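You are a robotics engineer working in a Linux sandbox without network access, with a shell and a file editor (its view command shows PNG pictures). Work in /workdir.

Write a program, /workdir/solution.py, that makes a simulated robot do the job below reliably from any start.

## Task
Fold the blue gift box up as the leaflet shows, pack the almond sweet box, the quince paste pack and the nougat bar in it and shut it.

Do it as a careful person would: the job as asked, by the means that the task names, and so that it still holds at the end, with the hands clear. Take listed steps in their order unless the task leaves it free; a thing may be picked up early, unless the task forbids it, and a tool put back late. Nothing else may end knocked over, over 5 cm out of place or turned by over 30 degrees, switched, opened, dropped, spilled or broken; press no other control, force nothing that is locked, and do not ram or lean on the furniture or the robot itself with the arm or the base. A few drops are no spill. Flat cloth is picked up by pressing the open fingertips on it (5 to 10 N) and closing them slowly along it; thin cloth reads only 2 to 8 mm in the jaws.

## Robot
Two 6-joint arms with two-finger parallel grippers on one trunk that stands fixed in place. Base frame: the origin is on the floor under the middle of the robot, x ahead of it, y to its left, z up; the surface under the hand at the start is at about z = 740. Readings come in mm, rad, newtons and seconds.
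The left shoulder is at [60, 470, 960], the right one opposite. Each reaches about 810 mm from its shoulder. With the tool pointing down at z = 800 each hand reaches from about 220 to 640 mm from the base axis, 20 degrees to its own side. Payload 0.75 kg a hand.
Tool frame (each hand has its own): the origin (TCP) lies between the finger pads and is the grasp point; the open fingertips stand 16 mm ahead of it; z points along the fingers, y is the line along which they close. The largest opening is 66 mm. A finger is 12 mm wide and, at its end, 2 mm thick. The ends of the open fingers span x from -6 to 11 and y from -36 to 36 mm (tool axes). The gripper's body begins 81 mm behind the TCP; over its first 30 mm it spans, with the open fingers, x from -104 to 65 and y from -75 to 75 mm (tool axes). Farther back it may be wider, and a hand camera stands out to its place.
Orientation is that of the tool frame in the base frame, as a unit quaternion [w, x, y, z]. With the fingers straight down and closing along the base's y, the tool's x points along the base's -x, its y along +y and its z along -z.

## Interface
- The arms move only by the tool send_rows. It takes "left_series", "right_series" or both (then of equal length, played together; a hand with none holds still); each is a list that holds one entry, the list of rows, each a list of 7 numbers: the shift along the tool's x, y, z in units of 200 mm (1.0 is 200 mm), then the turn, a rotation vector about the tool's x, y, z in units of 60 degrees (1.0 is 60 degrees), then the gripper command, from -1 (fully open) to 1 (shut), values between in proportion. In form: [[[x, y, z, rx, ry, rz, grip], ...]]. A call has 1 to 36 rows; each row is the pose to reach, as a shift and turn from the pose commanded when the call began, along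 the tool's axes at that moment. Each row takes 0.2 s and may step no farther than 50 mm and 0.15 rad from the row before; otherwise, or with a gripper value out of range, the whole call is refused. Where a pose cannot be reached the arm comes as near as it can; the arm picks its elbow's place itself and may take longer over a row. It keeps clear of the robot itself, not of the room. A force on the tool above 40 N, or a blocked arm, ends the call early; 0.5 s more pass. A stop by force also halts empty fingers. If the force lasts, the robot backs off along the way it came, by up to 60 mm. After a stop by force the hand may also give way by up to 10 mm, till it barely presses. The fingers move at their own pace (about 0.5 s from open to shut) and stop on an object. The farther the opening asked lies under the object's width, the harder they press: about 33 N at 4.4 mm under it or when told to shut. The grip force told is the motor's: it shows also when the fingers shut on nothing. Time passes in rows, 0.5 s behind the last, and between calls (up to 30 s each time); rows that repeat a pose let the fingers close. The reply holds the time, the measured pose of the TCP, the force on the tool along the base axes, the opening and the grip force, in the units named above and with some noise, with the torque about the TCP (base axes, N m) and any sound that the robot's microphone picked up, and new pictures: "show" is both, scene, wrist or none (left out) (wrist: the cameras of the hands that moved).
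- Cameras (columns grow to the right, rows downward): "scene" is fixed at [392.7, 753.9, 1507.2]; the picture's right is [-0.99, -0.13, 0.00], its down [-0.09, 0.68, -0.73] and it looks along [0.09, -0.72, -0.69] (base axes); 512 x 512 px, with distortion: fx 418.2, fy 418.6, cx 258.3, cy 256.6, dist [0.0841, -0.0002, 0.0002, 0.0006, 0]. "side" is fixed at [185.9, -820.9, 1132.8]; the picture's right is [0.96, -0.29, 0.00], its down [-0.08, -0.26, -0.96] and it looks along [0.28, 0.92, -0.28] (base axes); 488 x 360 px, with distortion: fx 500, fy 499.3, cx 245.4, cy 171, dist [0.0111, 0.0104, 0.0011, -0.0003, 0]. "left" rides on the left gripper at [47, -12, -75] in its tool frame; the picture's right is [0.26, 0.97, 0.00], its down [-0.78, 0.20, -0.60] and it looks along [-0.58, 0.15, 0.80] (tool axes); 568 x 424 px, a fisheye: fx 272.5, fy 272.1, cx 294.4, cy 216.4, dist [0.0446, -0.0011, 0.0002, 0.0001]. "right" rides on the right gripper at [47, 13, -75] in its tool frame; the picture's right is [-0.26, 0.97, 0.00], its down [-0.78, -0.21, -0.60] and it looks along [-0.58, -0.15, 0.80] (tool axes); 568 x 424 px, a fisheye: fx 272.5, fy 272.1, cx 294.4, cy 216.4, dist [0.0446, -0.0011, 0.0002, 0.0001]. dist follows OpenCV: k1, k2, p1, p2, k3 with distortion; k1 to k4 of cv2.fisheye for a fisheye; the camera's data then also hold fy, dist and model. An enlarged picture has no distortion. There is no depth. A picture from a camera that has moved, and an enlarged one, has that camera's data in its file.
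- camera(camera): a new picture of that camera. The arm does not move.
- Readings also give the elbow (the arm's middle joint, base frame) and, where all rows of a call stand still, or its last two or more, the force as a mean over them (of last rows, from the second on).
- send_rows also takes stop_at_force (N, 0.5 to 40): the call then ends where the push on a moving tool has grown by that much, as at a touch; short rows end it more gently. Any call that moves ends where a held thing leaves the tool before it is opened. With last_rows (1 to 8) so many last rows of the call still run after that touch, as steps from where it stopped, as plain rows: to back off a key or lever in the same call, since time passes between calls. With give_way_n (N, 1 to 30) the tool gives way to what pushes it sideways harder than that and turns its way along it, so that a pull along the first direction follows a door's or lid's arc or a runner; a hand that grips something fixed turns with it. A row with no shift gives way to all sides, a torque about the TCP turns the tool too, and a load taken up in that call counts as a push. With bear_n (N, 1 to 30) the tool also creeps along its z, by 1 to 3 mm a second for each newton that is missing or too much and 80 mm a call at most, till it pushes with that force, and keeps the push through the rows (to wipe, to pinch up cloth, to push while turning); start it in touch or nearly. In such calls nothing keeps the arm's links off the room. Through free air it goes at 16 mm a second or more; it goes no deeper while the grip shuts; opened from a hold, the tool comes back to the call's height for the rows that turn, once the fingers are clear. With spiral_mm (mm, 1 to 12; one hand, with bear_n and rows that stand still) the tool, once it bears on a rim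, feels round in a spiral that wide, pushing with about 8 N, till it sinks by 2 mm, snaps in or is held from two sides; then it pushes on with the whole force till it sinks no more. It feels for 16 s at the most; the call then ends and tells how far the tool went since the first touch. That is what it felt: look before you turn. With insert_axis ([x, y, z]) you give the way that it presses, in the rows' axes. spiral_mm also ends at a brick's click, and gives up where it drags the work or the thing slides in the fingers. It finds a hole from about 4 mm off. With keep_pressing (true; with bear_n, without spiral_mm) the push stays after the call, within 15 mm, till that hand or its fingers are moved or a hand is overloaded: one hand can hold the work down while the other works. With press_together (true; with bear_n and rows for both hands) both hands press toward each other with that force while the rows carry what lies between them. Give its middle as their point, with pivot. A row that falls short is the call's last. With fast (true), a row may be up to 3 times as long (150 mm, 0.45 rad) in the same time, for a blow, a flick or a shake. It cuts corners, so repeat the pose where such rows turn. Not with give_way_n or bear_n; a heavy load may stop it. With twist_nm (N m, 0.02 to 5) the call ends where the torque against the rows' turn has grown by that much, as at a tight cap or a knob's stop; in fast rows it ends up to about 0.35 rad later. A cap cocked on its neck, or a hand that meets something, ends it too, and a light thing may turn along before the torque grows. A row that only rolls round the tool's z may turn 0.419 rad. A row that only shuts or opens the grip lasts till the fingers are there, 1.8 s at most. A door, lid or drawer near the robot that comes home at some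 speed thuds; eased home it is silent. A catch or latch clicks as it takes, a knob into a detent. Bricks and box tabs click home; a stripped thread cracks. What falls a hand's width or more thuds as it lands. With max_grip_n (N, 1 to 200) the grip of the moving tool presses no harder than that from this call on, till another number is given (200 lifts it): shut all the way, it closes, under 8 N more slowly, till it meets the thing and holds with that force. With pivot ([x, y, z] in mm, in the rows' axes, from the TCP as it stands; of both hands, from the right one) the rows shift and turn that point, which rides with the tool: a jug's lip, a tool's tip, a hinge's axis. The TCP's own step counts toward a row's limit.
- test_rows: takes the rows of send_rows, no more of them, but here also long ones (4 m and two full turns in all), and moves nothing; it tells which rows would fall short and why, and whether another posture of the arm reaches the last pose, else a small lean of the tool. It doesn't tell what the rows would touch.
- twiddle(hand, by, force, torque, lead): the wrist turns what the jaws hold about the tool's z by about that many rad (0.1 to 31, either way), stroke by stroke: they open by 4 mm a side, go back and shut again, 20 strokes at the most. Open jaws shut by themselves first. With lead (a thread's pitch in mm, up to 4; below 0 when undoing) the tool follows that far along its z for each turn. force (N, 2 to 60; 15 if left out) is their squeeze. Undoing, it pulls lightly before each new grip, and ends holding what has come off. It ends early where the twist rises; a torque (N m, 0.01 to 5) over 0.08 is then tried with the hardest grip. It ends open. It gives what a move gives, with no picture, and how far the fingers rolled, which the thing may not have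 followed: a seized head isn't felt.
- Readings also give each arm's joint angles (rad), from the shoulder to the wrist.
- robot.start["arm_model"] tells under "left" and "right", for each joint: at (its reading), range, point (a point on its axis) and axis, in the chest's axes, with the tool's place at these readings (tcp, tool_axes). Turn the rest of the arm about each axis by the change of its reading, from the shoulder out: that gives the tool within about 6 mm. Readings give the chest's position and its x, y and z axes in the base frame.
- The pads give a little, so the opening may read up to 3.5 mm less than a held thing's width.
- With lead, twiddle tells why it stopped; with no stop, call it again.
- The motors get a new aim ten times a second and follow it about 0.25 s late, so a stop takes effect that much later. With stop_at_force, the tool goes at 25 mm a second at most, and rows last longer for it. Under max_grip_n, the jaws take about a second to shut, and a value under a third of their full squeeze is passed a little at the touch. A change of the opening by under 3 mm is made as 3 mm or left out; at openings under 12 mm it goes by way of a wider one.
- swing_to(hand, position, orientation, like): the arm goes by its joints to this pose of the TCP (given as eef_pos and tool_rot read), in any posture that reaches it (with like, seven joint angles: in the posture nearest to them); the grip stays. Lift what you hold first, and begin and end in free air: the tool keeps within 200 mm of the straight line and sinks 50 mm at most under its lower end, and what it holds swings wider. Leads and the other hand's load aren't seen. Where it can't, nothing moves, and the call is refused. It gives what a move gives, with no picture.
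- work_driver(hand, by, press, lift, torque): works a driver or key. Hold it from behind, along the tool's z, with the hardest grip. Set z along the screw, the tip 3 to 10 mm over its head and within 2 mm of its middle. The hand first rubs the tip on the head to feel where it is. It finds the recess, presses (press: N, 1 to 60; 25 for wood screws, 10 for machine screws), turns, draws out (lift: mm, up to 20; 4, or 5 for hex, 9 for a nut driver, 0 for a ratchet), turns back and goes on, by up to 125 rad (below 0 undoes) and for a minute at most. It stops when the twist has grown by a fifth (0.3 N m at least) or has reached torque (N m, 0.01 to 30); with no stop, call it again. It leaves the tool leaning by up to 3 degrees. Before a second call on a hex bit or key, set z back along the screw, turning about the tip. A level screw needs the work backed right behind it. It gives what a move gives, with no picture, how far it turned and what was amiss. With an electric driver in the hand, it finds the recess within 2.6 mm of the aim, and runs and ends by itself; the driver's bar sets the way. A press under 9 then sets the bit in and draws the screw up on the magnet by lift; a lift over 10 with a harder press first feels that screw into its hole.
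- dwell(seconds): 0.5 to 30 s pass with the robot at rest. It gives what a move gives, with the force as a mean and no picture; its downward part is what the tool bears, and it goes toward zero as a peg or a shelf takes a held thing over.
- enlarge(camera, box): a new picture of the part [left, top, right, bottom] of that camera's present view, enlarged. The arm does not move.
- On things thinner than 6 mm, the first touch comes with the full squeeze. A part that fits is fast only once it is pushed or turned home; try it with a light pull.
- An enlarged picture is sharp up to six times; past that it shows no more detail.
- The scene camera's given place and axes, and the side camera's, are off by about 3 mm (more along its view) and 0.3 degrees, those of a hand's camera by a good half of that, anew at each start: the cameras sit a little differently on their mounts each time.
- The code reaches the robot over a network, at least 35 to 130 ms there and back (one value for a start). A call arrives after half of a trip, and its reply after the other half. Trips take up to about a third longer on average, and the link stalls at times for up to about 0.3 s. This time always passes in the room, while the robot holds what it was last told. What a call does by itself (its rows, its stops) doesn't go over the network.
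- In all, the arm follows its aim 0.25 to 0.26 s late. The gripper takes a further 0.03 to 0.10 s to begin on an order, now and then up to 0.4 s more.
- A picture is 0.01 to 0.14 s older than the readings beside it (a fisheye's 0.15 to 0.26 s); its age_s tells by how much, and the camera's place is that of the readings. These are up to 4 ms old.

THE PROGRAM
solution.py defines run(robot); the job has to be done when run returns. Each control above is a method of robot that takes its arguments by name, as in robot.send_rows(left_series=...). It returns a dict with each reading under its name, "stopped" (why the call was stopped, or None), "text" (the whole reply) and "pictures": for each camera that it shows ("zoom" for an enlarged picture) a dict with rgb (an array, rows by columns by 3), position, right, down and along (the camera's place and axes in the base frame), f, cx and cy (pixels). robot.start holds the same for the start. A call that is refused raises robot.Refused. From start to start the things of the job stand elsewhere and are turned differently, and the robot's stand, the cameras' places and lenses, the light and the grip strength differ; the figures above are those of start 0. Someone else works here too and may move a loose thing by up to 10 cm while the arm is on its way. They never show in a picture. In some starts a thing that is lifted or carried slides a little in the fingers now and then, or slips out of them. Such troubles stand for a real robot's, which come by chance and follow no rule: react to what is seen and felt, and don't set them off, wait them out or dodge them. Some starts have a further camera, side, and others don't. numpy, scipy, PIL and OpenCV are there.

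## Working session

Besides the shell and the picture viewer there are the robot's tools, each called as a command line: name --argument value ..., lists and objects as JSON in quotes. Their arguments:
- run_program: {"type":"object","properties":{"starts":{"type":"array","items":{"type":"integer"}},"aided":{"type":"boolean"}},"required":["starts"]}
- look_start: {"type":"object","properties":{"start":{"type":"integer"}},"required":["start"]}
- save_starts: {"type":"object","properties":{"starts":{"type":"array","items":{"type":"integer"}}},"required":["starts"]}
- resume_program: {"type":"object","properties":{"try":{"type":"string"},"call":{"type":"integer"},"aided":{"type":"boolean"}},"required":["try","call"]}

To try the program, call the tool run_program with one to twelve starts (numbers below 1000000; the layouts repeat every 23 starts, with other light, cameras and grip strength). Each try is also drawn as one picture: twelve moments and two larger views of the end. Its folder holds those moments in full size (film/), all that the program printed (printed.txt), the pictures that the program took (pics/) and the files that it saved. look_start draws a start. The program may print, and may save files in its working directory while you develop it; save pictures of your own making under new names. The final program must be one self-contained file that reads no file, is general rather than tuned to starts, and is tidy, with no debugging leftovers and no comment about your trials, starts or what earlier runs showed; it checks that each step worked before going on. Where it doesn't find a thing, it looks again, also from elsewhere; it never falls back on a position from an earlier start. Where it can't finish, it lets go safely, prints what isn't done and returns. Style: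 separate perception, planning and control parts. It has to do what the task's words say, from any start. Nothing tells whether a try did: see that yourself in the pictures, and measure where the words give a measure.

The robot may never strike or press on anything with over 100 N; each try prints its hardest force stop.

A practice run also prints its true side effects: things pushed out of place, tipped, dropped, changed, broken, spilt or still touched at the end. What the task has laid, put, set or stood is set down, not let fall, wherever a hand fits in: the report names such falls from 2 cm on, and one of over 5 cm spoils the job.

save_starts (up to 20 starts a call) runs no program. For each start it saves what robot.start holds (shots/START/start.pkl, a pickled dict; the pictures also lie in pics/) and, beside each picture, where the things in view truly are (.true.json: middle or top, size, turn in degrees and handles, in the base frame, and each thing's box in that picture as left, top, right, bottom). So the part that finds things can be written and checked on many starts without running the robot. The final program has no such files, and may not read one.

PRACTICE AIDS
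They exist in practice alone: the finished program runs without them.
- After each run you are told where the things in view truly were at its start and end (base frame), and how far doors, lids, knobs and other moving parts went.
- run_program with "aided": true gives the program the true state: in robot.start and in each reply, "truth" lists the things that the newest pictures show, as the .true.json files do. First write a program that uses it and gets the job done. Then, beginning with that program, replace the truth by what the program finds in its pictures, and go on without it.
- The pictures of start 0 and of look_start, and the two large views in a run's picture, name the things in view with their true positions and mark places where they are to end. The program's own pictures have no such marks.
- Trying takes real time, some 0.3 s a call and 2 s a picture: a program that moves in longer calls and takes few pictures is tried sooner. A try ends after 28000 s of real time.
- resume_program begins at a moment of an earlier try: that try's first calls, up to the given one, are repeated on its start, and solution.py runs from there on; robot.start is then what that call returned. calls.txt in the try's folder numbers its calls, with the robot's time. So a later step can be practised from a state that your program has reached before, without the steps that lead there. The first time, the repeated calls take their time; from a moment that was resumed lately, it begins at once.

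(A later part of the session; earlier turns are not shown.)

```bash
cd /workdir && cat src/track.py src/arm.py
```

```text
# ---------------------------------------------------------------- perception: the box at any stage
def panel_rings():
    """For each panel: points round its outline, the outward normals of the sides between them,
    and which of those sides are cut (and so show the brown core of the card)."""
    rings = []
    for name, (parent, point, axis, outline) in PANELS.items():
        ring = np.vstack([np.linspace(a, b, int(np.linalg.norm(b - a) / 18) + 2)[:-1]
                          for a, b in zip(outline, np.roll(outline, -1, axis=0))])
        sides = np.roll(ring, -1, axis=0) - ring
        middles = ring + sides / 2
        normals = sides[:, ::-1] * [1, -1]
        normals *= np.sign(np.sum(normals * (middles - ring.mean(0))))
        cut = np.ones(len(ring), bool)
        for other, (above, at, along, _) in PANELS.items():
            if above == name or (other == name and parent):
                cut &= np.abs((middles - at[:2]) @ np.cross(EZ, along)[:2]) > 0.6
        rings.append((np.vstack([np.c_[ring, np.full(len(ring), z)] for z in (0, CARD)]), normals, cut))
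    return rings


RINGS = panel_rings()
SLOTS = np.array([[(su * u, sv * v, CARD) for u, v in ((17.7, 79.7), (41.7, 79.7), (41.7, 84.3), (17.7, 84.3))]
                  for su in (1, -1) for sv in (1, -1)])


def back_to_front(places, corners, pixels):
    """The order in which to paint the panels, given in the camera's frame."""
    normals = np.array([m[:3, 2] for m in places])
    offsets = np.array([m[:3, 2] @ apply(m, CARD / 2 * EZ) for m in places])
    heights = [(points @ normals.T - offsets) * -np.sign(offsets) for points in corners]
    behind, before = np.array([h.max(0) < 3.5 for h in heights]), np.array([h.min(0) > -3.5 for h in heights])
    low, high = np.array([p.min(0) for p in pixels]), np.array([p.max(0) for p in pixels])
    hides = ~behind & ~before.T & ((low[:, None] < high) & (high[:, None] > low)).all(2)
    left, order = list(range(len(places))), []
    while left:
        order.append(left.pop(int(np.argmin(hides[np.ix_(left, left)].sum(1)))))
    return order


def blue_share(rgb):
    """From 0 to 1: how surely each pixel shows the box's blue, in any light."""
    return np.clip((blueness(rgb) / (20.0 + rgb[..., 2] + rgb[..., 0]) + 0.02) / 0.18, 0, 1).astype(np.float32)


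class BoxView:
    """A picture from a hand, to be compared with drawings of the box. hidden are convex bodies in the way."""

    def __init__(self, picture, hidden=()):
        self.picture, self.blue = picture, blue_share(picture.rgb)
        covered = finger_mask(picture)
        for corners in hidden:
            if apply(inv(picture.pose), corners)[:, 2].min() > 10:
                fill_hull(covered, picture, corners)
        grid = np.stack(np.meshgrid(*map(np.arange, picture.size)), -1)
        self.clear = ((covered < 0.5) & picture.holds(grid)).astype(np.float32)

    def draw(self, box, angles, zoom):
        """1 where the box would show its blue."""
        base = inv(self.picture.pose) @ box
        places = [base @ m for m in fold(angles).values()]
        corners = [apply(m, ring) for m, (ring, _, _) in zip(places, RINGS)] + [apply(base, SLOTS.reshape(-1, 3))]
        pixels = (16 * ((self.picture.pixels(np.vstack(corners)) + 0.5) * zoom - 0.5)).round().astype(np.int32)
        pixels = np.split(pixels, np.cumsum([len(c) for c in corners[:-1]]))
        image = np.zeros((self.picture.size[::-1] * zoom).astype(int), np.uint8)
        for k in back_to_front(places, corners[:-1], pixels[:-1]):
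            (ring, normals, cut), eye = RINGS[k], inv(places[k])[:3, 3]
            under, over = pixels[k].reshape(2, -1, 2)
            after = np.arange(1, len(cut) + 1) % len(cut)
            sides = np.stack([under, under[after], over[after], over], 1)
            facing = ((eye[:2] - ring[:len(cut), :2]) * normals).sum(1) > 0
            for chosen, value in ((facing & ~cut, 255), (facing & cut, 0)):
                if chosen.any():
                    cv2.fillPoly(image, sides[chosen], value, shift=4)
            if abs(eye[2] - CARD / 2) > CARD:
                cv2.fillPoly(image, [over if eye[2] > 0 else under], 255, shift=4)
            if k == 0:
                cv2.fillPoly(image, pixels[-1].reshape(-1, 4, 2), 0, shift=4)
        return image

    def misfit(self, box, angles, shrink):
        """Drawing less picture, at 1 / shrink of the picture's size."""
        zoom = 2 if shrink < 3 else 1
        drawn = cv2.resize(self.draw(box, angles, zoom), tuple(self.picture.size), interpolation=cv2.INTER_AREA)
        error = (drawn.astype(np.float32) / 255 - self.blue) * self.clear
        return cv2.GaussianBlur(cv2.resize(error, None, fx=1 / shrink, fy=1 / shrink, interpolation=cv2.INTER_AREA),
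                                (5, 5), 0.8).ravel() * shrink

    def agreement(self, box, angles):
        """The share of blue, drawn or seen near the drawing, that is both; and the drawn area in pixels."""
        drawn = self.draw(box, angles, 1) / np.float32(255)
        near = cv2.dilate(drawn, np.ones((25, 25), np.uint8)) * self.clear
        return ((np.minimum(drawn, self.blue) * near).sum() / (1 + (np.maximum(drawn, self.blue) * near).sum()),
                (drawn * self.clear).sum())


def disagreement(views, box, angles, shrink=2):
    return sum(np.square(view.misfit(box, angles, shrink)).sum() for view in views)


def refine_box(views, box, angles, free, shrinks=(8, 8, 4, 4, 4, 2, 2, 2)):
    """Fits the box's place and the angles of the free creases."""
    def state(x):
        return box @ frame(rot_of(np.radians(x[2] / 2) * EZ), [x[0], x[1], 0]), {
            **angles, **{name: angles.get(name, 0) + 1.5 * d for name, d in zip(free, x[3:])}}

    def misfit(x, shrink):
        return np.concatenate([view.misfit(*state(x), shrink) for view in views])

    x = np.zeros(3 + len(free))
    prior = np.r_[0.01, 0.01, 0.01, np.full(len(free), 0.25)]
    for shrink in shrinks:
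        r, step = misfit(x, shrink), 0.4 + shrink / 4
        jac = np.stack([misfit(x + step * e, shrink) - r for e in np.eye(len(x))], 1) / step
        moving = jac.any(1)
        jac = jac[moving]
        change = -np.linalg.solve(jac.T @ jac + np.diag(prior + 0.3), jac.T @ r[moving] + prior * x)
        x = min((x + s * change for s in (0, 0.5, 1.2, 2.5)),
                key=lambda y: np.square(misfit(y, shrink)).sum() + prior @ y ** 2)
    return state(x)


def search_box(views, box, angles):
    """The likeliest place of a box that has been pushed aside."""
    points = box_points(np.eye(4), angles)[::2]
    shifts = np.mgrid[-140:141:10, -140:141:10, 0:1].reshape(3, -1).T
    maps = [cv2.blur((2 * view.blue - 1.3) * view.clear, (9, 9)) for view in views]
    options = []
    for yaw in range(-60, 61, 6):
        turned = box @ turn(EZ, yaw)
        score = 0
        for view, image in zip(views, maps):
            px = view.picture.project(apply(turned, points) + shifts[:, None])
            score = score + (view.picture.sample(image, px) * view.picture.holds(px)).sum(1)
        options += [frame(pos=shifts[k]) @ turned for k in np.argsort(score)[-3:]]
    return min(options, key=lambda place: disagreement(views, place, angles, 8))


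def track_box(views, box, angles, free, doubts=()):
    """The box's place and angles, and how well they explain the views (0 to 1).

    Each doubt gives other angles for some creases: those that they have if the last step failed.
    """
    def agreement(state):
        shares, areas = np.array([view.agreement(*state) for view in views]).T
        return shares @ areas / (1 + areas.sum())

    def between(angles, other, s):
        return {**angles, **{name: angles[name] + s * (other[name] - angles[name]) for name in other}}

    def fitted(place):
        place, found = refine_box(views, place, angles, [], (8, 8, 4, 4))
        for doubt in doubts:
            span = max(10, *(abs(doubt[name] - found[name]) for name in doubt))
            found = min((between(found, doubt, s) for s in np.arange(-20, span + 10, 3) / span),
                        key=lambda option: disagreement(views, place, option))
        return refine_box(views, place, found, free)

    options = [fitted(box)]
    if agreement(options[0]) < 0.96:
        options.append(fitted(search_box(views, box, angles)))
    options.append(fitted(min(options, key=lambda state: disagreement(views, *state))[0]))
    best = min(options, key=lambda state: disagreement(views, *state))
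    return *best, agreement(best)


# ---------------------------------------------------------------- control
JOINTS = [0, 1, 3, 4, 5, 6]
FULL_GAP = 66.0
TIP = 16.0
TIP_MIDDLE = 2.6
# How far friction keeps each joint from its aim (rad) when it moves up or down.
LAG_UP = np.array([-4.2, -6.7, -9.6, -2.5, 0.0, -5.5]) * 1e-3
LAG_DOWN = np.array([5.3, 17.0, 7.6, 3.5, 4.0, 6.0]) * 1e-3
STIFFNESS = np.array([80, 180, 180, 60, 80, 30]) * 1e3  # of the joints, N mm / rad


class Trouble(Exception):
    """A step that cannot be completed."""


class Chain:
    """The kinematics of one arm."""

    def __init__(self, model, chest):
        self.at = np.array(model["at"])[JOINTS]
        self.range = np.array(model["range"])[JOINTS]
        self.points = np.array(model["point"])[JOINTS] + chest
        self.axes = np.array([unit(model["axis"][j]) for j in JOINTS])
        u, _, v = np.linalg.svd(np.array(model["tool_axes"]).T)
        self.home = frame(u @ v, np.array(model["tcp"]) + chest)

    def links(self, q):
        """The tool's pose, and each joint's point and axis."""
        rot, pos, points, axes = np.eye(3), np.zeros(3), [], []
        for p, a, d in zip(self.points, self.axes, q - self.at):
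            points.append(rot @ p + pos)
            axes.append(rot @ a)
            rot = rot @ rot_of(a * d)
            pos = points[-1] - rot @ p
        return frame(rot, pos) @ self.home, np.array(points), np.array(axes)

    def pose(self, q):
        return self.links(q)[0]

    def solve(self, pose, q):
        """The joint angles near q that give the pose, or come nearest to it."""
        q = np.array(q, float)
        for _ in range(40):
            now, points, axes = self.links(q)
            error = np.r_[pose[:3, 3] - now[:3, 3], 200 * vec_of(pose[:3, :3] @ now[:3, :3].T)]
            if np.abs(error).max() < 0.01:
                break
            jac = np.vstack([np.cross(axes, now[:3, 3] - points).T, 200 * axes.T])
            step = np.linalg.solve(jac.T @ jac + 4 * np.eye(6), jac.T @ error)
            q += step * min(1, 0.4 / np.abs(step).max())
            q[2] = max(q[2], 0.15)
        return q

    def posture(self, pose):
        """The joint angles for a pose, with the elbow up and the wrist not flipped."""
        q = self.solve(pose, self.at)
        if q[4] < 0:
            q = self.solve(pose, q * [1, 1, 1, 1, -1, 1] + [0, 0, 0, np.pi, 0, np.pi])
        return np.radians(wrap(np.degrees(q)))

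    def reaches(self, pose, q):
        return (np.linalg.norm(self.pose(q)[:3, 3] - pose[:3, 3]) < 1
                and (q > self.range[:, 0] + 0.04).all() and (q < self.range[:, 1] - 0.04).all())


def spaced(start, goals, step, angle=0.11, least=1):
    """Poses from start through the goals, at most step (mm) and angle (rad) apart."""
    out = []
    for goal in goals:
        length = np.linalg.norm(goal[:3, 3] - start[:3, 3])
        rotation = np.linalg.norm(vec_of(start[:3, :3].T @ goal[:3, :3]))
        n = max(1, least, int(np.ceil(max(length / step, rotation / angle))))
        out += [blend(start, goal, (i + 1) / n) for i in range(n)]
        start = goal
    return out


class Arm:
    """Moves one hand in true coordinates, allowing for joint offsets and friction."""

    def __init__(self, robot, readings, name):
        self.robot, self.readings, self.name, self.side = robot, readings, name, SIDE[name]
        self.chain = Chain(robot.start["arm_model"][name], np.array(robot.start["chest position"]))
        self.offset = np.zeros(6)
        self.mount = np.eye(4)
        self.camera = inv(self.read) @ Picture(robot.start["pictures"][name]).pose
        self.asked_gap = FULL_GAP
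        self.forget_aim()

    def forget_aim(self):
        self.sent, self.goal, self.push, self.lag = self.read, self.pose, np.zeros(3), np.zeros(6)

    def recalibrate(self, offset, mount):
        self.goal = self.chain.pose(self.chain.solve(self.goal, self.q + self.offset) - self.offset + offset)
        self.offset, self.mount = offset, mount

    @property
    def read(self):
        w, x, y, z = self.readings[self.name + "_tool_rot"]
        return frame(Rotation.from_quat([x, y, z, w]).as_matrix(), self.readings[self.name + "_eef_pos"])

    @property
    def q(self):
        return self.chain.solve(self.read, np.array(self.readings[self.name + "_joint angles"])[JOINTS])

    @property
    def pose(self):
        return self.chain.pose(self.q + self.offset)

    @property
    def gap(self):
        return self.readings[self.name + "_finger_gap"]

    @property
    def force(self):
        return np.array(self.readings[self.name + "_wrist_force"])

    def send(self, poses, gaps, **options):
        back = inv(self.sent)
        rows = []
        for pose, gap in zip(poses, gaps):
            d = back @ pose
            rows.append([*(d[:3, 3] / 200).tolist(), *(vec_of(d[:3, :3]) / (np.pi / 3)).tolist(),
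                         float(1 - 2 * gap / FULL_GAP)])
        self.readings.update(self.robot.send_rows(**{self.name + "_series": [rows]}, **options))
        stopped = self.readings["stopped"]
        self.sent = self.read if stopped else poses[-1]
        if stopped:
            push, self.push = self.push, np.zeros(3)
            self.other.press_again()
            self.push = push
        return stopped

    def lead(self, poses, pushes):
        """What to command so that the hand comes to the given poses and pushes so hard there."""
        q, lag, out = self.q, self.lag, []
        for pose, push in zip(poses, pushes):
            new = self.chain.solve(pose, q + self.offset) - self.offset
            _, points, axes = self.chain.links(new)
            down = LAG_DOWN.copy()
            down[1] += 7.5e-5 * (np.linalg.norm((points[4] - points[1])[:2]) - 430)
            bend = np.cross(axes, apply(pose, TIP * EZ) - points) @ push / STIFFNESS
            lag = lag + np.clip(np.abs(new - q) / 0.004, 0, 1) * (np.where(new > q, LAG_UP, down) - lag)
            q = new
            out.append(self.chain.pose(q + bend - lag))
        return out, lag

    def move(self, goals, step=35, gap=None, push=None, free=True, stay=0, carrying=False, **options):
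        """Goes along straight lines through the goals. Returns why it was stopped, or None.

        gap is the opening of the jaws and push the force of the fingertips, each one in all or
        one for each goal; free says that the hand ends in free air, so that its readings tell
        what was last commanded.
        """
        goals = [goals] if isinstance(goals, np.ndarray) else list(goals)
        widths = np.broadcast_to(self.asked_gap if gap is None else gap, len(goals))
        forces = np.broadcast_to(0.0 if push is None else push, (len(goals), 3))
        poses, gaps, pushes = [], [], []
        for goal, width, force in zip(goals, widths, forces):
            start, before = (poses[-1], pushes[-1]) if poses else (self.goal, self.push)
            part = spaced(start, [goal], step, least=int(np.linalg.norm(force - before) / 3))
            poses += part
            gaps += [width] * len(part)
            pushes += list(np.linspace(before, force, len(part) + 1)[1:])
        for series in (poses, gaps, pushes):
            series += series[-1:] * stay
        slips = 0
        while poses:
            count = min(len(poses), 30)
            while True:
                led, lag = self.lead(poses[:count], pushes)
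                parts = [spaced(a, [b], 48, 0.145) for a, b in zip([self.sent] + led, led)]
                if sum(map(len, parts)) <= 36:
                    break
                count -= 3
            self.asked_gap = gaps[count - 1]
            stopped = self.send(sum(parts, []), [g for g, part in zip(gaps, parts) for _ in part], **options)
            if stopped:
                # Card that yields between the jaws is reported as a thing that has left them.
                slips += 1
                if carrying or slips > 8 or "left the tool" not in stopped:
                    self.forget_aim()
                    return stopped
                row = int(re.search(r"row (\d+)", stopped).group(1))
                count = int(np.searchsorted(np.cumsum([len(part) for part in parts]), row))
            else:
                self.goal, self.push, self.lag = poses[count - 1], pushes[count - 1], lag
                if free and push is None:
                    self.sent = blend(self.sent, self.chain.pose(self.q - lag), 0.7)
            poses, gaps, pushes = poses[count:], gaps[count:], pushes[count:]
        return None

    def press_again(self):
        """A stop takes back the commands of both hands: this one takes up its push again."""
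        self.sent = self.read
        if self.push.any():
            push, self.push = self.push, np.zeros(3)
            self.move(self.goal, push=push)

    def shift(self, by, **options):
        return self.move(frame(pos=by) @ self.goal, **options)

    def settle(self, within=1.5):
        for _ in range(2):
            if np.linalg.norm(self.pose[:3, 3] - self.goal[:3, 3]) > within:
                self.move(self.goal, stay=1)

    def route(self, goal):
        """Poses on the way to a goal in free air: the fingers on a straight line, the joints evenly."""
        first, last = self.q + self.offset, self.chain.posture(goal)
        if not self.chain.reaches(goal, last):
            raise Trouble(f"the {self.name} arm does not reach where it has to go")
        start, way = self.goal, []
        n = 2 + int(max(np.abs(last - first).max() / 0.1, np.linalg.norm(goal[:3, 3] - start[:3, 3]) / 33))
        for s in np.linspace(0, 1, n):
            pose = self.chain.pose((1 - s) * first + s * last)
            pose[:3, 3] = (1 - s) * start[:3, 3] + s * goal[:3, 3]
            way.append(pose)
        return way

    def jaws(self, gap, rows=3, **options):
        self.asked_gap = gap
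        return self.send([self.sent] * rows, [gap] * rows, **options)

    def look(self):
        """A picture from the hand's camera, with the camera's true pose."""
        self.readings.update(self.robot.dwell(seconds=0.5))
        picture = Picture(self.robot.camera(camera=self.name)["pictures"][self.name])
        picture.hand, picture.q, picture.given = self.name, self.q, picture.pose
        picture.tool, picture.gap = self.pose, self.gap
        picture.pose = self.camera_pose(picture.q, picture.given, self.offset, self.mount)
        return picture

    def camera_pose(self, q, given, offset, mount):
        return self.chain.pose(q + offset) @ inv(self.chain.pose(q)) @ given @ mount
```

```bash
cd /workdir && cat src/plan.py src/dev.py
```

```text
# ---------------------------------------------------------------- planning
# Hand poses are worked out in the box frame for the left hand, and mirrored for the right.
MIRROR = np.diag([1.0, -1.0, 1.0, 1.0])


def for_hand(hand, pose):
    return pose if hand == "left" else MIRROR @ pose @ MIRROR


def tool_at(tip, z, y, across=0.0):
    """The pose with the fingers' ends at tip, or the point that far along the tool's y from them."""
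    axes = aim(z, y)
    return frame(axes, np.asarray(tip, float) - axes @ [0, across, TIP])


def touching(spot, z, y):
    """The pose of shut fingers whose lowest corner is at spot."""
    axes = aim(z, y)
    corner = [TIP_MIDDLE - 6 * np.clip(5 * axes[2, 0], -1, 1), -1.5 * np.clip(5 * axes[2, 1], -1, 1), TIP]
    return frame(axes, np.asarray(spot, float) - axes @ corner)


def leaning(out, back=0.0):
    """The way the fingers point when the hand leans outwards, and towards the lid."""
    return unit([-np.tan(np.radians(back)), -np.tan(np.radians(out)), -1])


def rolled(out, back, roll):
    """Tool axes for a leaning hand; roll 0 closes across the box, its camera on the near side."""
    return aim(leaning(out, back), [-sd(roll), cd(roll), 0])


def viewing(axes, target, distance):
    """The pose with these tool axes from which the camera sees target clear of the fingers."""
    return frame(axes, np.asarray(target, float) - axes @ (distance * unit([-0.36, 0.1, 0.93]) + [47, -12, -75]))


def parked(hand):
    return for_hand(hand, frame(rolled(0, 0, 0), [300, 400, 1040]))


# (lean outwards, lean away from the robot, roll, distance) of the views that calibrate a hand.
SURVEY = {"left": [(0, 0, 0, 300), (35, 0, 0, 210), (30, 20, -50, 220), (0, -25, -90, 210),
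                   (0, -20, 20, 220), (40, 0, 90, 230), (10, -10, 110, 200)],
          "right": [(30, 0, 0, 260), (45, 0, 10, 210), (40, 10, -50, 230), (15, -20, -90, 210),
                    (30, -25, 20, 220), (45, 0, 90, 230), (30, -15, 95, 210)]}


def crease(name, angles, along):
    """A frame on a panel's crease: x the way the unfolded panel lies, z its parent's inner side."""
    parent, point, axis, _ = PANELS[name]
    return fold(angles)[parent] @ frame(np.column_stack([np.cross(EZ, axis), -axis, EZ]), point + along * np.abs(axis))


def lifting(radius, angle, lean, gap=FULL_GAP, flip=1, sideways=0.0):
    """In a crease frame: the outer finger's end under the panel, which stands at that angle."""
    tip = radius * np.array([cd(angle), 0, sd(angle)]) + CARD / 2 * np.array([sd(angle), 0, -cd(angle)])
    z = -np.array([sd(lean), np.tan(np.radians(sideways)), cd(lean)])
    pose = tool_at(tip, z, flip * np.array([cd(lean), 0, -sd(lean)]), flip * gap / 2)
    return pose @ frame(pos=[6 * np.clip(5 * pose[2, 0], -1, 1) - TIP_MIDDLE, 0, 0])


def raised(pose, by):
    return frame(pos=by * EZ) @ pose


def drawn_back(pose, by):
    return pose @ frame(pos=-by * EZ)


def pressing(spot, lean, towards, roll):
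    """Shut fingers on spot, the hand leaning towards one azimuth and its camera at another."""
    z = -np.array([sd(lean) * cd(towards), sd(lean) * sd(towards), cd(lean)])
    return touching(spot, z, np.cross(z, [cd(roll), sd(roll), 0]))


def gripping(name, angles, spot, along, flip=1):
    """The jaws on both faces of a panel: their ends at spot of the blank, pointing along it."""
    pose = tool_at([*spot, CARD / 2], [*along, 0], flip * EZ) @ frame(pos=[-TIP_MIDDLE, 0, 0])
    return fold(angles)[name] @ pose


def sweep(*keys, step=7):
    """Values from the first tuple through the others, none changing by more than step."""
    keys = np.array(keys, float).reshape(len(keys), -1)
    parts = [np.linspace(a, b, int(np.abs(b - a).max() / step) + 2)[1:] for a, b in zip(keys, keys[1:])]
    return np.squeeze(np.vstack(parts), axis=1) if keys.shape[1] == 1 else np.vstack(parts)


# Balls (x, y, z, radius in the tool frame) that cover a hand with its jaws at any opening.
HAND_BALLS = np.array([(2, y, 6, 14) for y in (-30, -10, 10, 30)] + [(0, y, -40, 34) for y in (-34, 0, 34)]
                      + [(0, y, -84, 28) for y in (-58, -20, 20, 58)] + [(46, 0, -84, 28), (-98, 0, -112, 40)]
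                      + [(0, 0, z, 40) for z in (-130, -170, -210)], float)


def box_points(box, angles):
    """Points along the edges of all panels."""
    folded = fold(angles)
    return np.vstack([apply(box @ folded[name], [[*p, 0] for p, _ in edge_points(outline, 16)])
                      for name, (_, _, _, outline) in PANELS.items()])


def headroom(pose, obstacles, margin=18):
    """The least height of the TCP, over that place and with those axes, at which the hand is clear."""
    balls, radii = apply(pose, HAND_BALLS[:, :3]), HAND_BALLS[:, 3:] + margin
    spare = radii ** 2 - ((balls[:, None, :2] - obstacles[:, :2]) ** 2).sum(2)
    tops = np.where(spare > 0, obstacles[:, 2] + np.sqrt(np.abs(spare)), TABLE_Z + radii)
    return pose[2, 3] + (tops - balls[:, 2:]).max()


def arched(way, obstacles):
    """The way, raised where it has to be, so that it rises once and comes down once."""
    need = np.array([max(pose[2, 3], headroom(pose, obstacles)) for pose in way])
    need = np.maximum(need, np.maximum(np.r_[need[1:], 0], np.r_[0, need[:-1]]) - 15)
    heights = np.minimum(np.maximum.accumulate(need), np.maximum.accumulate(need[::-1])[::-1])
    return [raised(pose, height - pose[2, 3]) for pose, height in zip(way, heights)]


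def at_side(side, pose):
    """In the box frame: a pose that is given in a side wall's crease frame."""
    return for_hand(side, crease("left outer", {}, -5) @ pose)


def astride(side, x, z, lean, gap):
    """Open jaws across a side wall, the outer finger's end at (x, z) of its crease frame.

    On the left side the wrist's range asks for the hand turned half round. It then has to lean
    away from the lid as it comes upright.
    """
    pose = tool_at([x, 0, z], [-sd(lean), 0, -cd(lean)], [-cd(lean), 0, sd(lean)], -gap / 2)
    if side == "left":
        tilt = np.interp(lean, [15, 50], [22, 0])
        pose = frame(pos=-0.55 * tilt * EY) @ pose @ turn(EZ, 180) @ turn(EY, -tilt, TIP * EZ)
    return at_side(side, pose @ frame(pos=[-TIP_MIDDLE, 0, 0]))


# For each ear, keys of: its angle, the place of the touch (out from the crease, height on the wall),
# the hand's lean (outwards, towards the front), its roll and its opening. A high touch would tip
# the wall inwards until the ear jams on the card below. The back ears differ in the way the hand
# rolls to clear the lid, for the sake of the wrist's range.
BACK_EAR = [(-60, 64, 5, 51, -4, 0, 66), (-40, 46, 5, 51, -4, 0, 66), (0, 46, 5, 48, -8, 0, 66), (30, 44, 9, 41, -2, 0, 46)]
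FRONT_EAR = [(-60, 64, 5, 45, 10, 0, 40), (-40, 46, 5, 45, 10, 0, 40), (0, 46, 5, 45, 10, 0, 40),
             (30, 44, 8, 42, 5, 0, 34), (60, 41, 16, 42, 2, 0, 28), (85, 40, 19, 42, 0, 0, 22),
             (105, 40, 18, 45, -5, 0, 0), (150, 40, 18, 48, -12, 0, 0)]
EAR_PUSH = {"right front": FRONT_EAR, "left front": FRONT_EAR,
            "right back": BACK_EAR + [(60, 40, 17, 42, 5, 0, 30), (85, 39, 21, 42, 15, 0, 20),
                                      (105, 38, 20, 38, 26, 20, 0), (150, 39, 18, 30, 25, 90, 0)],
            "left back": BACK_EAR + [(60, 40, 17, 42, 5, -5, 30), (85, 39, 21, 43, 15, -25, 16),
                                     (105, 38, 20, 44, 21, -45, 0), (150, 39, 18, 44, 24, -55, 0)]}


def behind_ear(side, wall, wall_angle, angle):
    """The pose and opening with one fingertip low on the outer face of an ear at that angle."""
    name, end, keys = f"left {wall} ear", 1 if wall == "back" else -1, np.array(EAR_PUSH[f"{side} {wall}"])
    radius, height, out, forward, roll, gap = (np.interp(angle, keys[:, 0], column) for column in keys.T[1:])
    ear, z = fold({wall: wall_angle, name: angle})[name], leaning(out, -forward)
    axes = aim(z, np.cross(z, EY)) @ rot_of(np.radians(roll) * EZ)
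    towards = ear[:3, 2] @ axes - np.interp(angle, [20, 70], [1, 0]) * axes[2]
    corner = [TIP_MIDDLE + np.clip(18 * towards[0], -6, 6), end * np.sign(axes[0, 1]) * gap / 2, TIP]
    return for_hand(side, frame(axes, apply(ear, [end * (56.5 + height), 85 + radius, 0]) - axes @ corner)), gap


def butting(side, x, z, lean, roll=None):
    """Shut fingers with the middle of their flat ends at (x, z) of a side wall's crease frame,
    the ends lying across the crease."""
    roll = np.interp(lean, [20, 60], [-20, 0]) if roll is None else roll
    pose = tool_at([x, 0, z], [-sd(lean), 0, -cd(lean)], -EY) @ turn(EZ, roll)
    return at_side(side, pose @ frame(pos=[-TIP_MIDDLE, 0, 0]))


def front_grip(hand, v=-22):
    """The jaws on the front wall from above, the hand leaning to its own side."""
    return for_hand(hand, tool_at([-56.5, v, 43], leaning(33), -EX) @ frame(pos=[-TIP_MIDDLE, 0, 0]))


def tuck_grip(hand, lid, tuck, slant=55, flip=1):
    """The jaws on that hand's corner of the tuck flap."""
    spot = np.array([262.4, 49]) - 16 * np.array([cd(slant), sd(slant)])
    return for_hand(hand, gripping("tuck", {"back": 89, "lid": lid, "tuck": tuck}, spot, (-cd(slant), -sd(slant)), flip))


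def wing_grip(hand, lid, angle, rise=46):
    folded = {"back": 89, "lid": lid, "left wing": angle}
    return for_hand(hand, gripping("left wing", folded, (178, 100), (-sd(rise), -cd(rise)), -1))


def behind_wing(hand, lid, angle, radius, behind, gap, rise=26):
    """The front fingertip on the outer face of that hand's wing; the hand stands out to the side,
    so many degrees behind the lid's plane and risen along it."""
    folded = fold({"back": 89, "lid": lid, "left wing": angle})
    z = -folded["lid"][:3, :3] @ [sd(rise), cd(rise) * cd(behind), -cd(rise) * sd(behind)]
    y = -folded["lid"][:3, :3] @ [0, sd(behind), cd(behind)]
    pose = tool_at(apply(folded["left wing"], [186, 77.5 + radius, 0]), z, y, -gap / 2)
    return for_hand(hand, pose @ frame(pos=[-TIP_MIDDLE, 0, 0]))


def over_lid(spot, finger, lean, gap):
    """Open jaws over the lid's front edge, leaning to the front: the rear (1) or the front (-1)
    fingertip at spot."""
    pose = tool_at(spot, [sd(lean), 0, -cd(lean)], EX, finger * gap / 2)
    return pose @ turn(EY, np.interp(lean, [-8, 12], [-22, 0]), TIP * EZ) @ frame(pos=[-TIP_MIDDLE, 0, 0])


def on_tuck(lid, tuck, lean, gap):
    return over_lid(apply(fold({"back": 89, "lid": lid, "tuck": tuck})["tuck"], [266, -12, 0]), -1, lean, gap)


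def on_lid(lid, lean, gap):
    return over_lid(apply(fold({"back": 89, "lid": lid})["lid"], [194, -12, 0]), 1, lean, gap)


def behind_box(clear):
    """The right hand's shut fingers behind the back wall."""
    return tool_at([62 + clear, -22, 40], leaning(-50, 41), -EY) @ frame(pos=[-TIP_MIDDLE, 0, 0])


def item_grip(size):
    """The jaws on the long sides of an item, in its frame (under its middle, x along it)."""
    return tool_at([8, 0, size[2] - 11], [sd(24), 0, -cd(24)], EY) @ frame(pos=[-TIP_MIDDLE, 0, 0])


def ease(chain, pose):
    """How far an arm at this pose is from its limits, from a straight wrist and from its stand (degrees)."""
    q = chain.posture(pose)
    if not chain.reaches(pose, q):
        return -90
    limits = np.degrees(np.minimum(q - chain.range[:, 0], chain.range[:, 1] - q))
    stand = (apply(pose, HAND_BALLS[:, :3])[:, 0] - HAND_BALLS[:, 3]).min() - 170
    return min(*limits, np.degrees(q[4]) - 14, stand / 2)


def picking(chain, place, size):
    """The hand's pose for an item: from one end or the other, tilted sideways as little as will do."""
    def merit(option):
        return min(ease(chain, option[1]), ease(chain, raised(option[1], 60)), 7) - abs(option[0]) / 4

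    return max(((tilt, place @ turn(EZ, end) @ turn(EX, tilt, [0, 0, size[2] - 10]) @ item_grip(size))
                for end in (0, 180) for tilt in (0, 5, -5, 10, -10, 15, -15, 22, -22)), key=merit)[1]


def in_box(size, v):
    """Where an item is released. Near a side wall it is tilted, so that the fingers clear the wall."""
    tilt = np.sign(v) * np.interp(abs(v) + size[1] / 2, [50, 66], [0, 16])
    return frame(pos=[2, v, CARD + 1.5]) @ turn(EX, tilt, [0, -np.sign(v) * size[1] / 2, 0])


# ================================================================ DEV
import pickle, base64, time, traceback
np.set_printoptions(precision=1, suppress=True, linewidth=200)
def note(*a): print(*[round(float(x),1) if isinstance(x,(float,np.floating)) else x for x in a])
class Proxy:
    def __init__(s, r, n=0): s.r=r; s.n=n; s.start=r.start; s.Refused=r.Refused; s.last=r.start; s.trace=False; s.job=None
    def __getattr__(s, k):
        f=getattr(s.r,k)
        def g(**kw):
            s.n+=1; out=f(**kw)
            if 'truth' in out: s.last=out
            for l in out['text'].split('\n'):
                if any(w in l.lower() for w in('sound','click','heard','thud','short','buckl')): print('   !',s.n,l[:150])
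            if out.get('stopped'): print('   stop',s.n,out['stopped'][11:75])
            return out
        return g
def short(n): return ''.join(w[0] for w in n.split()).upper() if ' ' in n else n
TN={'front wall':'front','back wall':'back','wall top':'rim','outer wall':'outer','inner wall':'inner','lid wing':'wing','tuck flap':'tuck'}
def truth_angles(j):
    o={}
    for t in j.robot.last.get('truth',[]):
        if 'now' in t:
            n=t['name'].replace('blue gift box ','')
            for a,b in TN.items(): n=n.replace(a,b)
            o[n]=t['now']
    return o
def truth_box(j):
    T={t['name']:t for t in j.robot.last.get('truth',[])}; t=T.get('blue gift box')
    if t is None: return None,0
    ax=[(np.degrees(np.arctan2(T[k]['axis'][1],T[k]['axis'][0]))+d) for k,d in(('blue gift box front wall',-90),('blue gift box back wall',90),('blue gift box left outer wall',0)) if k in T]
    y=t['yaw']+90; y=y+np.mean([wrap(a-y) for a in ax]) if ax else y
    return on_table(t['centre'][0],t['centre'][1],y),t['tilt']
def sync(j):
    B,_=truth_box(j); j.box=j.G@B; j.angles.update({k:v for k,v in truth_angles(j).items() if k in PANELS})
ITEMS={}
def true_item(j,name):
    for t in j.robot.last.get('truth',[]):
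        if t['name'].startswith(name): ITEMS[name]=t
    t=ITEMS.get(name) or {'almond':dict(centre=[588,-241,761],size=[80,45,18],yaw=-126),'quince':dict(centre=[520,-186,761],size=[70,40,18],yaw=-135),'nougat':dict(centre=[457,-137,762],size=[95,30,20],yaw=-125)}[name]
    return j.G@frame(pos=[0,0,t['centre'][2]-t['size'][2]/2-740])@on_table(*t['centre'][:2],t['yaw']),t['size']
def items(j):
    B=truth_box(j)[0]
    if B is not None: print('   items',[(t['name'][0],*apply(inv(B),t['centre']).round().tolist(),round(wrap(2*(t['yaw']-yaw_of(B)))/2),t['tilt']) for t in j.robot.last.get('truth',[]) if t['name'][:6] in('almond','quince','nougat')])
SEEN={}
def say(j,arm,tag='',across=0):
    B,tilt=truth_box(j); A=truth_angles(j); d=inv(j.box)@getattr(j,'G',np.eye(4))@B if B is not None else np.eye(4)
    print(f'#{j.robot.n}',tag,arm.name[0],apply(inv(j.box)@arm.pose,[0,across*arm.side*arm.gap/2,TIP]),'F',(j.box[:3,:3].T@arm.force).round(0).astype(int),'g%.0f'%arm.gap,
          'dB',np.r_[d[:2,3],yaw_of(d)].round(0).astype(int),'t%.0f'%tilt if tilt else '',' '.join(f'{short(k)}={v:.0f}' for k,v in sorted(A.items()) if abs(v-SEEN.get(k,0))>1.5))
    SEEN.update({k:v for k,v in A.items() if abs(v-SEEN.get(k,0))>1.5})
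def save(j,name):
    st={k:v for k,v in j.__dict__.items() if k not in('robot','readings','arms','left','right')}
    arms={h:{k:v for k,v in a.__dict__.items() if k not in('robot','readings','chain','other')} for h,a in j.arms.items()}
    start={k:j.robot.start[k] for k in('arm_model','chest position')}; start['pictures']={h:{**j.robot.start['pictures'][h],'rgb':np.zeros((424,568,0))} for h in HANDS}
    pickle.dump((j.robot.n,st,arms,start,{k:v for k,v in j.readings.items() if k not in('pictures','truth','text')}),open(f'state_{name}.pkl','wb'))
    print(f'== saved {name} at call {j.robot.n} t={j.readings["time_s"]}')
def shot(j,cam='side',c=(0,0,50),r=170):
    d=j.cams.get(cam) or j.cams['scene']; cam=cam if cam in j.cams else 'scene'; p=Picture(d); x,y=p.project(apply(j.box,c)); k=p.focal[0]*r/np.linalg.norm(apply(j.box,c)-p.pose[:3,3]); w,h=p.size
    j.robot.enlarge(camera=cam,box=[int(max(0,x-k)),int(max(0,y-k*h/w)),int(min(w,x+k)),int(min(h,y+k*h/w))])
_move=Arm.move; TRACE=set()
def move(self,goals,*a,**k):
    r=_move(self,goals,*a,**k)
    import inspect
    f=inspect.stack(0)[1]
    if f.function in TRACE: say(JOB,self,f'{f.function}:{f.lineno-f.frame.f_code.co_firstlineno}')
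    return r
Arm.move=move
def trace(*n): TRACE.clear(); TRACE.update(n)
def dataset(j,name,views=((0,0,0),(35,0,0),(5,10,-75)),d=360,fixed=True):
    P=[]
    for v in views:
        j.fly(j.left,viewing(rolled(*v),apply(j.box,[15,0,30]),d),gap=66); P.append(j.left.look())
    if fixed: P.append(Picture(j.robot.camera(camera='scene')['pictures']['scene']))
    sync(j); pickle.dump(dict(pics=[p.__dict__ for p in P],box=j.box,angles=dict(j.angles),known=truth_angles(j)),open(f'data_{name}.pkl','wb')); say(j,j.left,'DATA '+name)
def begin(robot):
    if STATE is None:
        j=Job(Proxy(robot)); j.cams={k:{**v,'rgb':np.zeros(v['rgb'].shape[:2]+(0,))} for k,v in robot.start['pictures'].items() if k in('scene','side')}; return j
    n,st,arms,start,rd=pickle.loads(base64.b64decode(STATE)); p=Proxy(robot,n); p.start={**rd,**robot.start,**start}
    j=Job(p); j.__dict__.update(st)
    for h in arms: j.arms[h].__dict__.update(arms[h])
    return j
def run(robot):
    global JOB
    j=JOB=begin(robot)
    try: experiment(j)
    except Exception: print(traceback.format_exc()[-900:])
```

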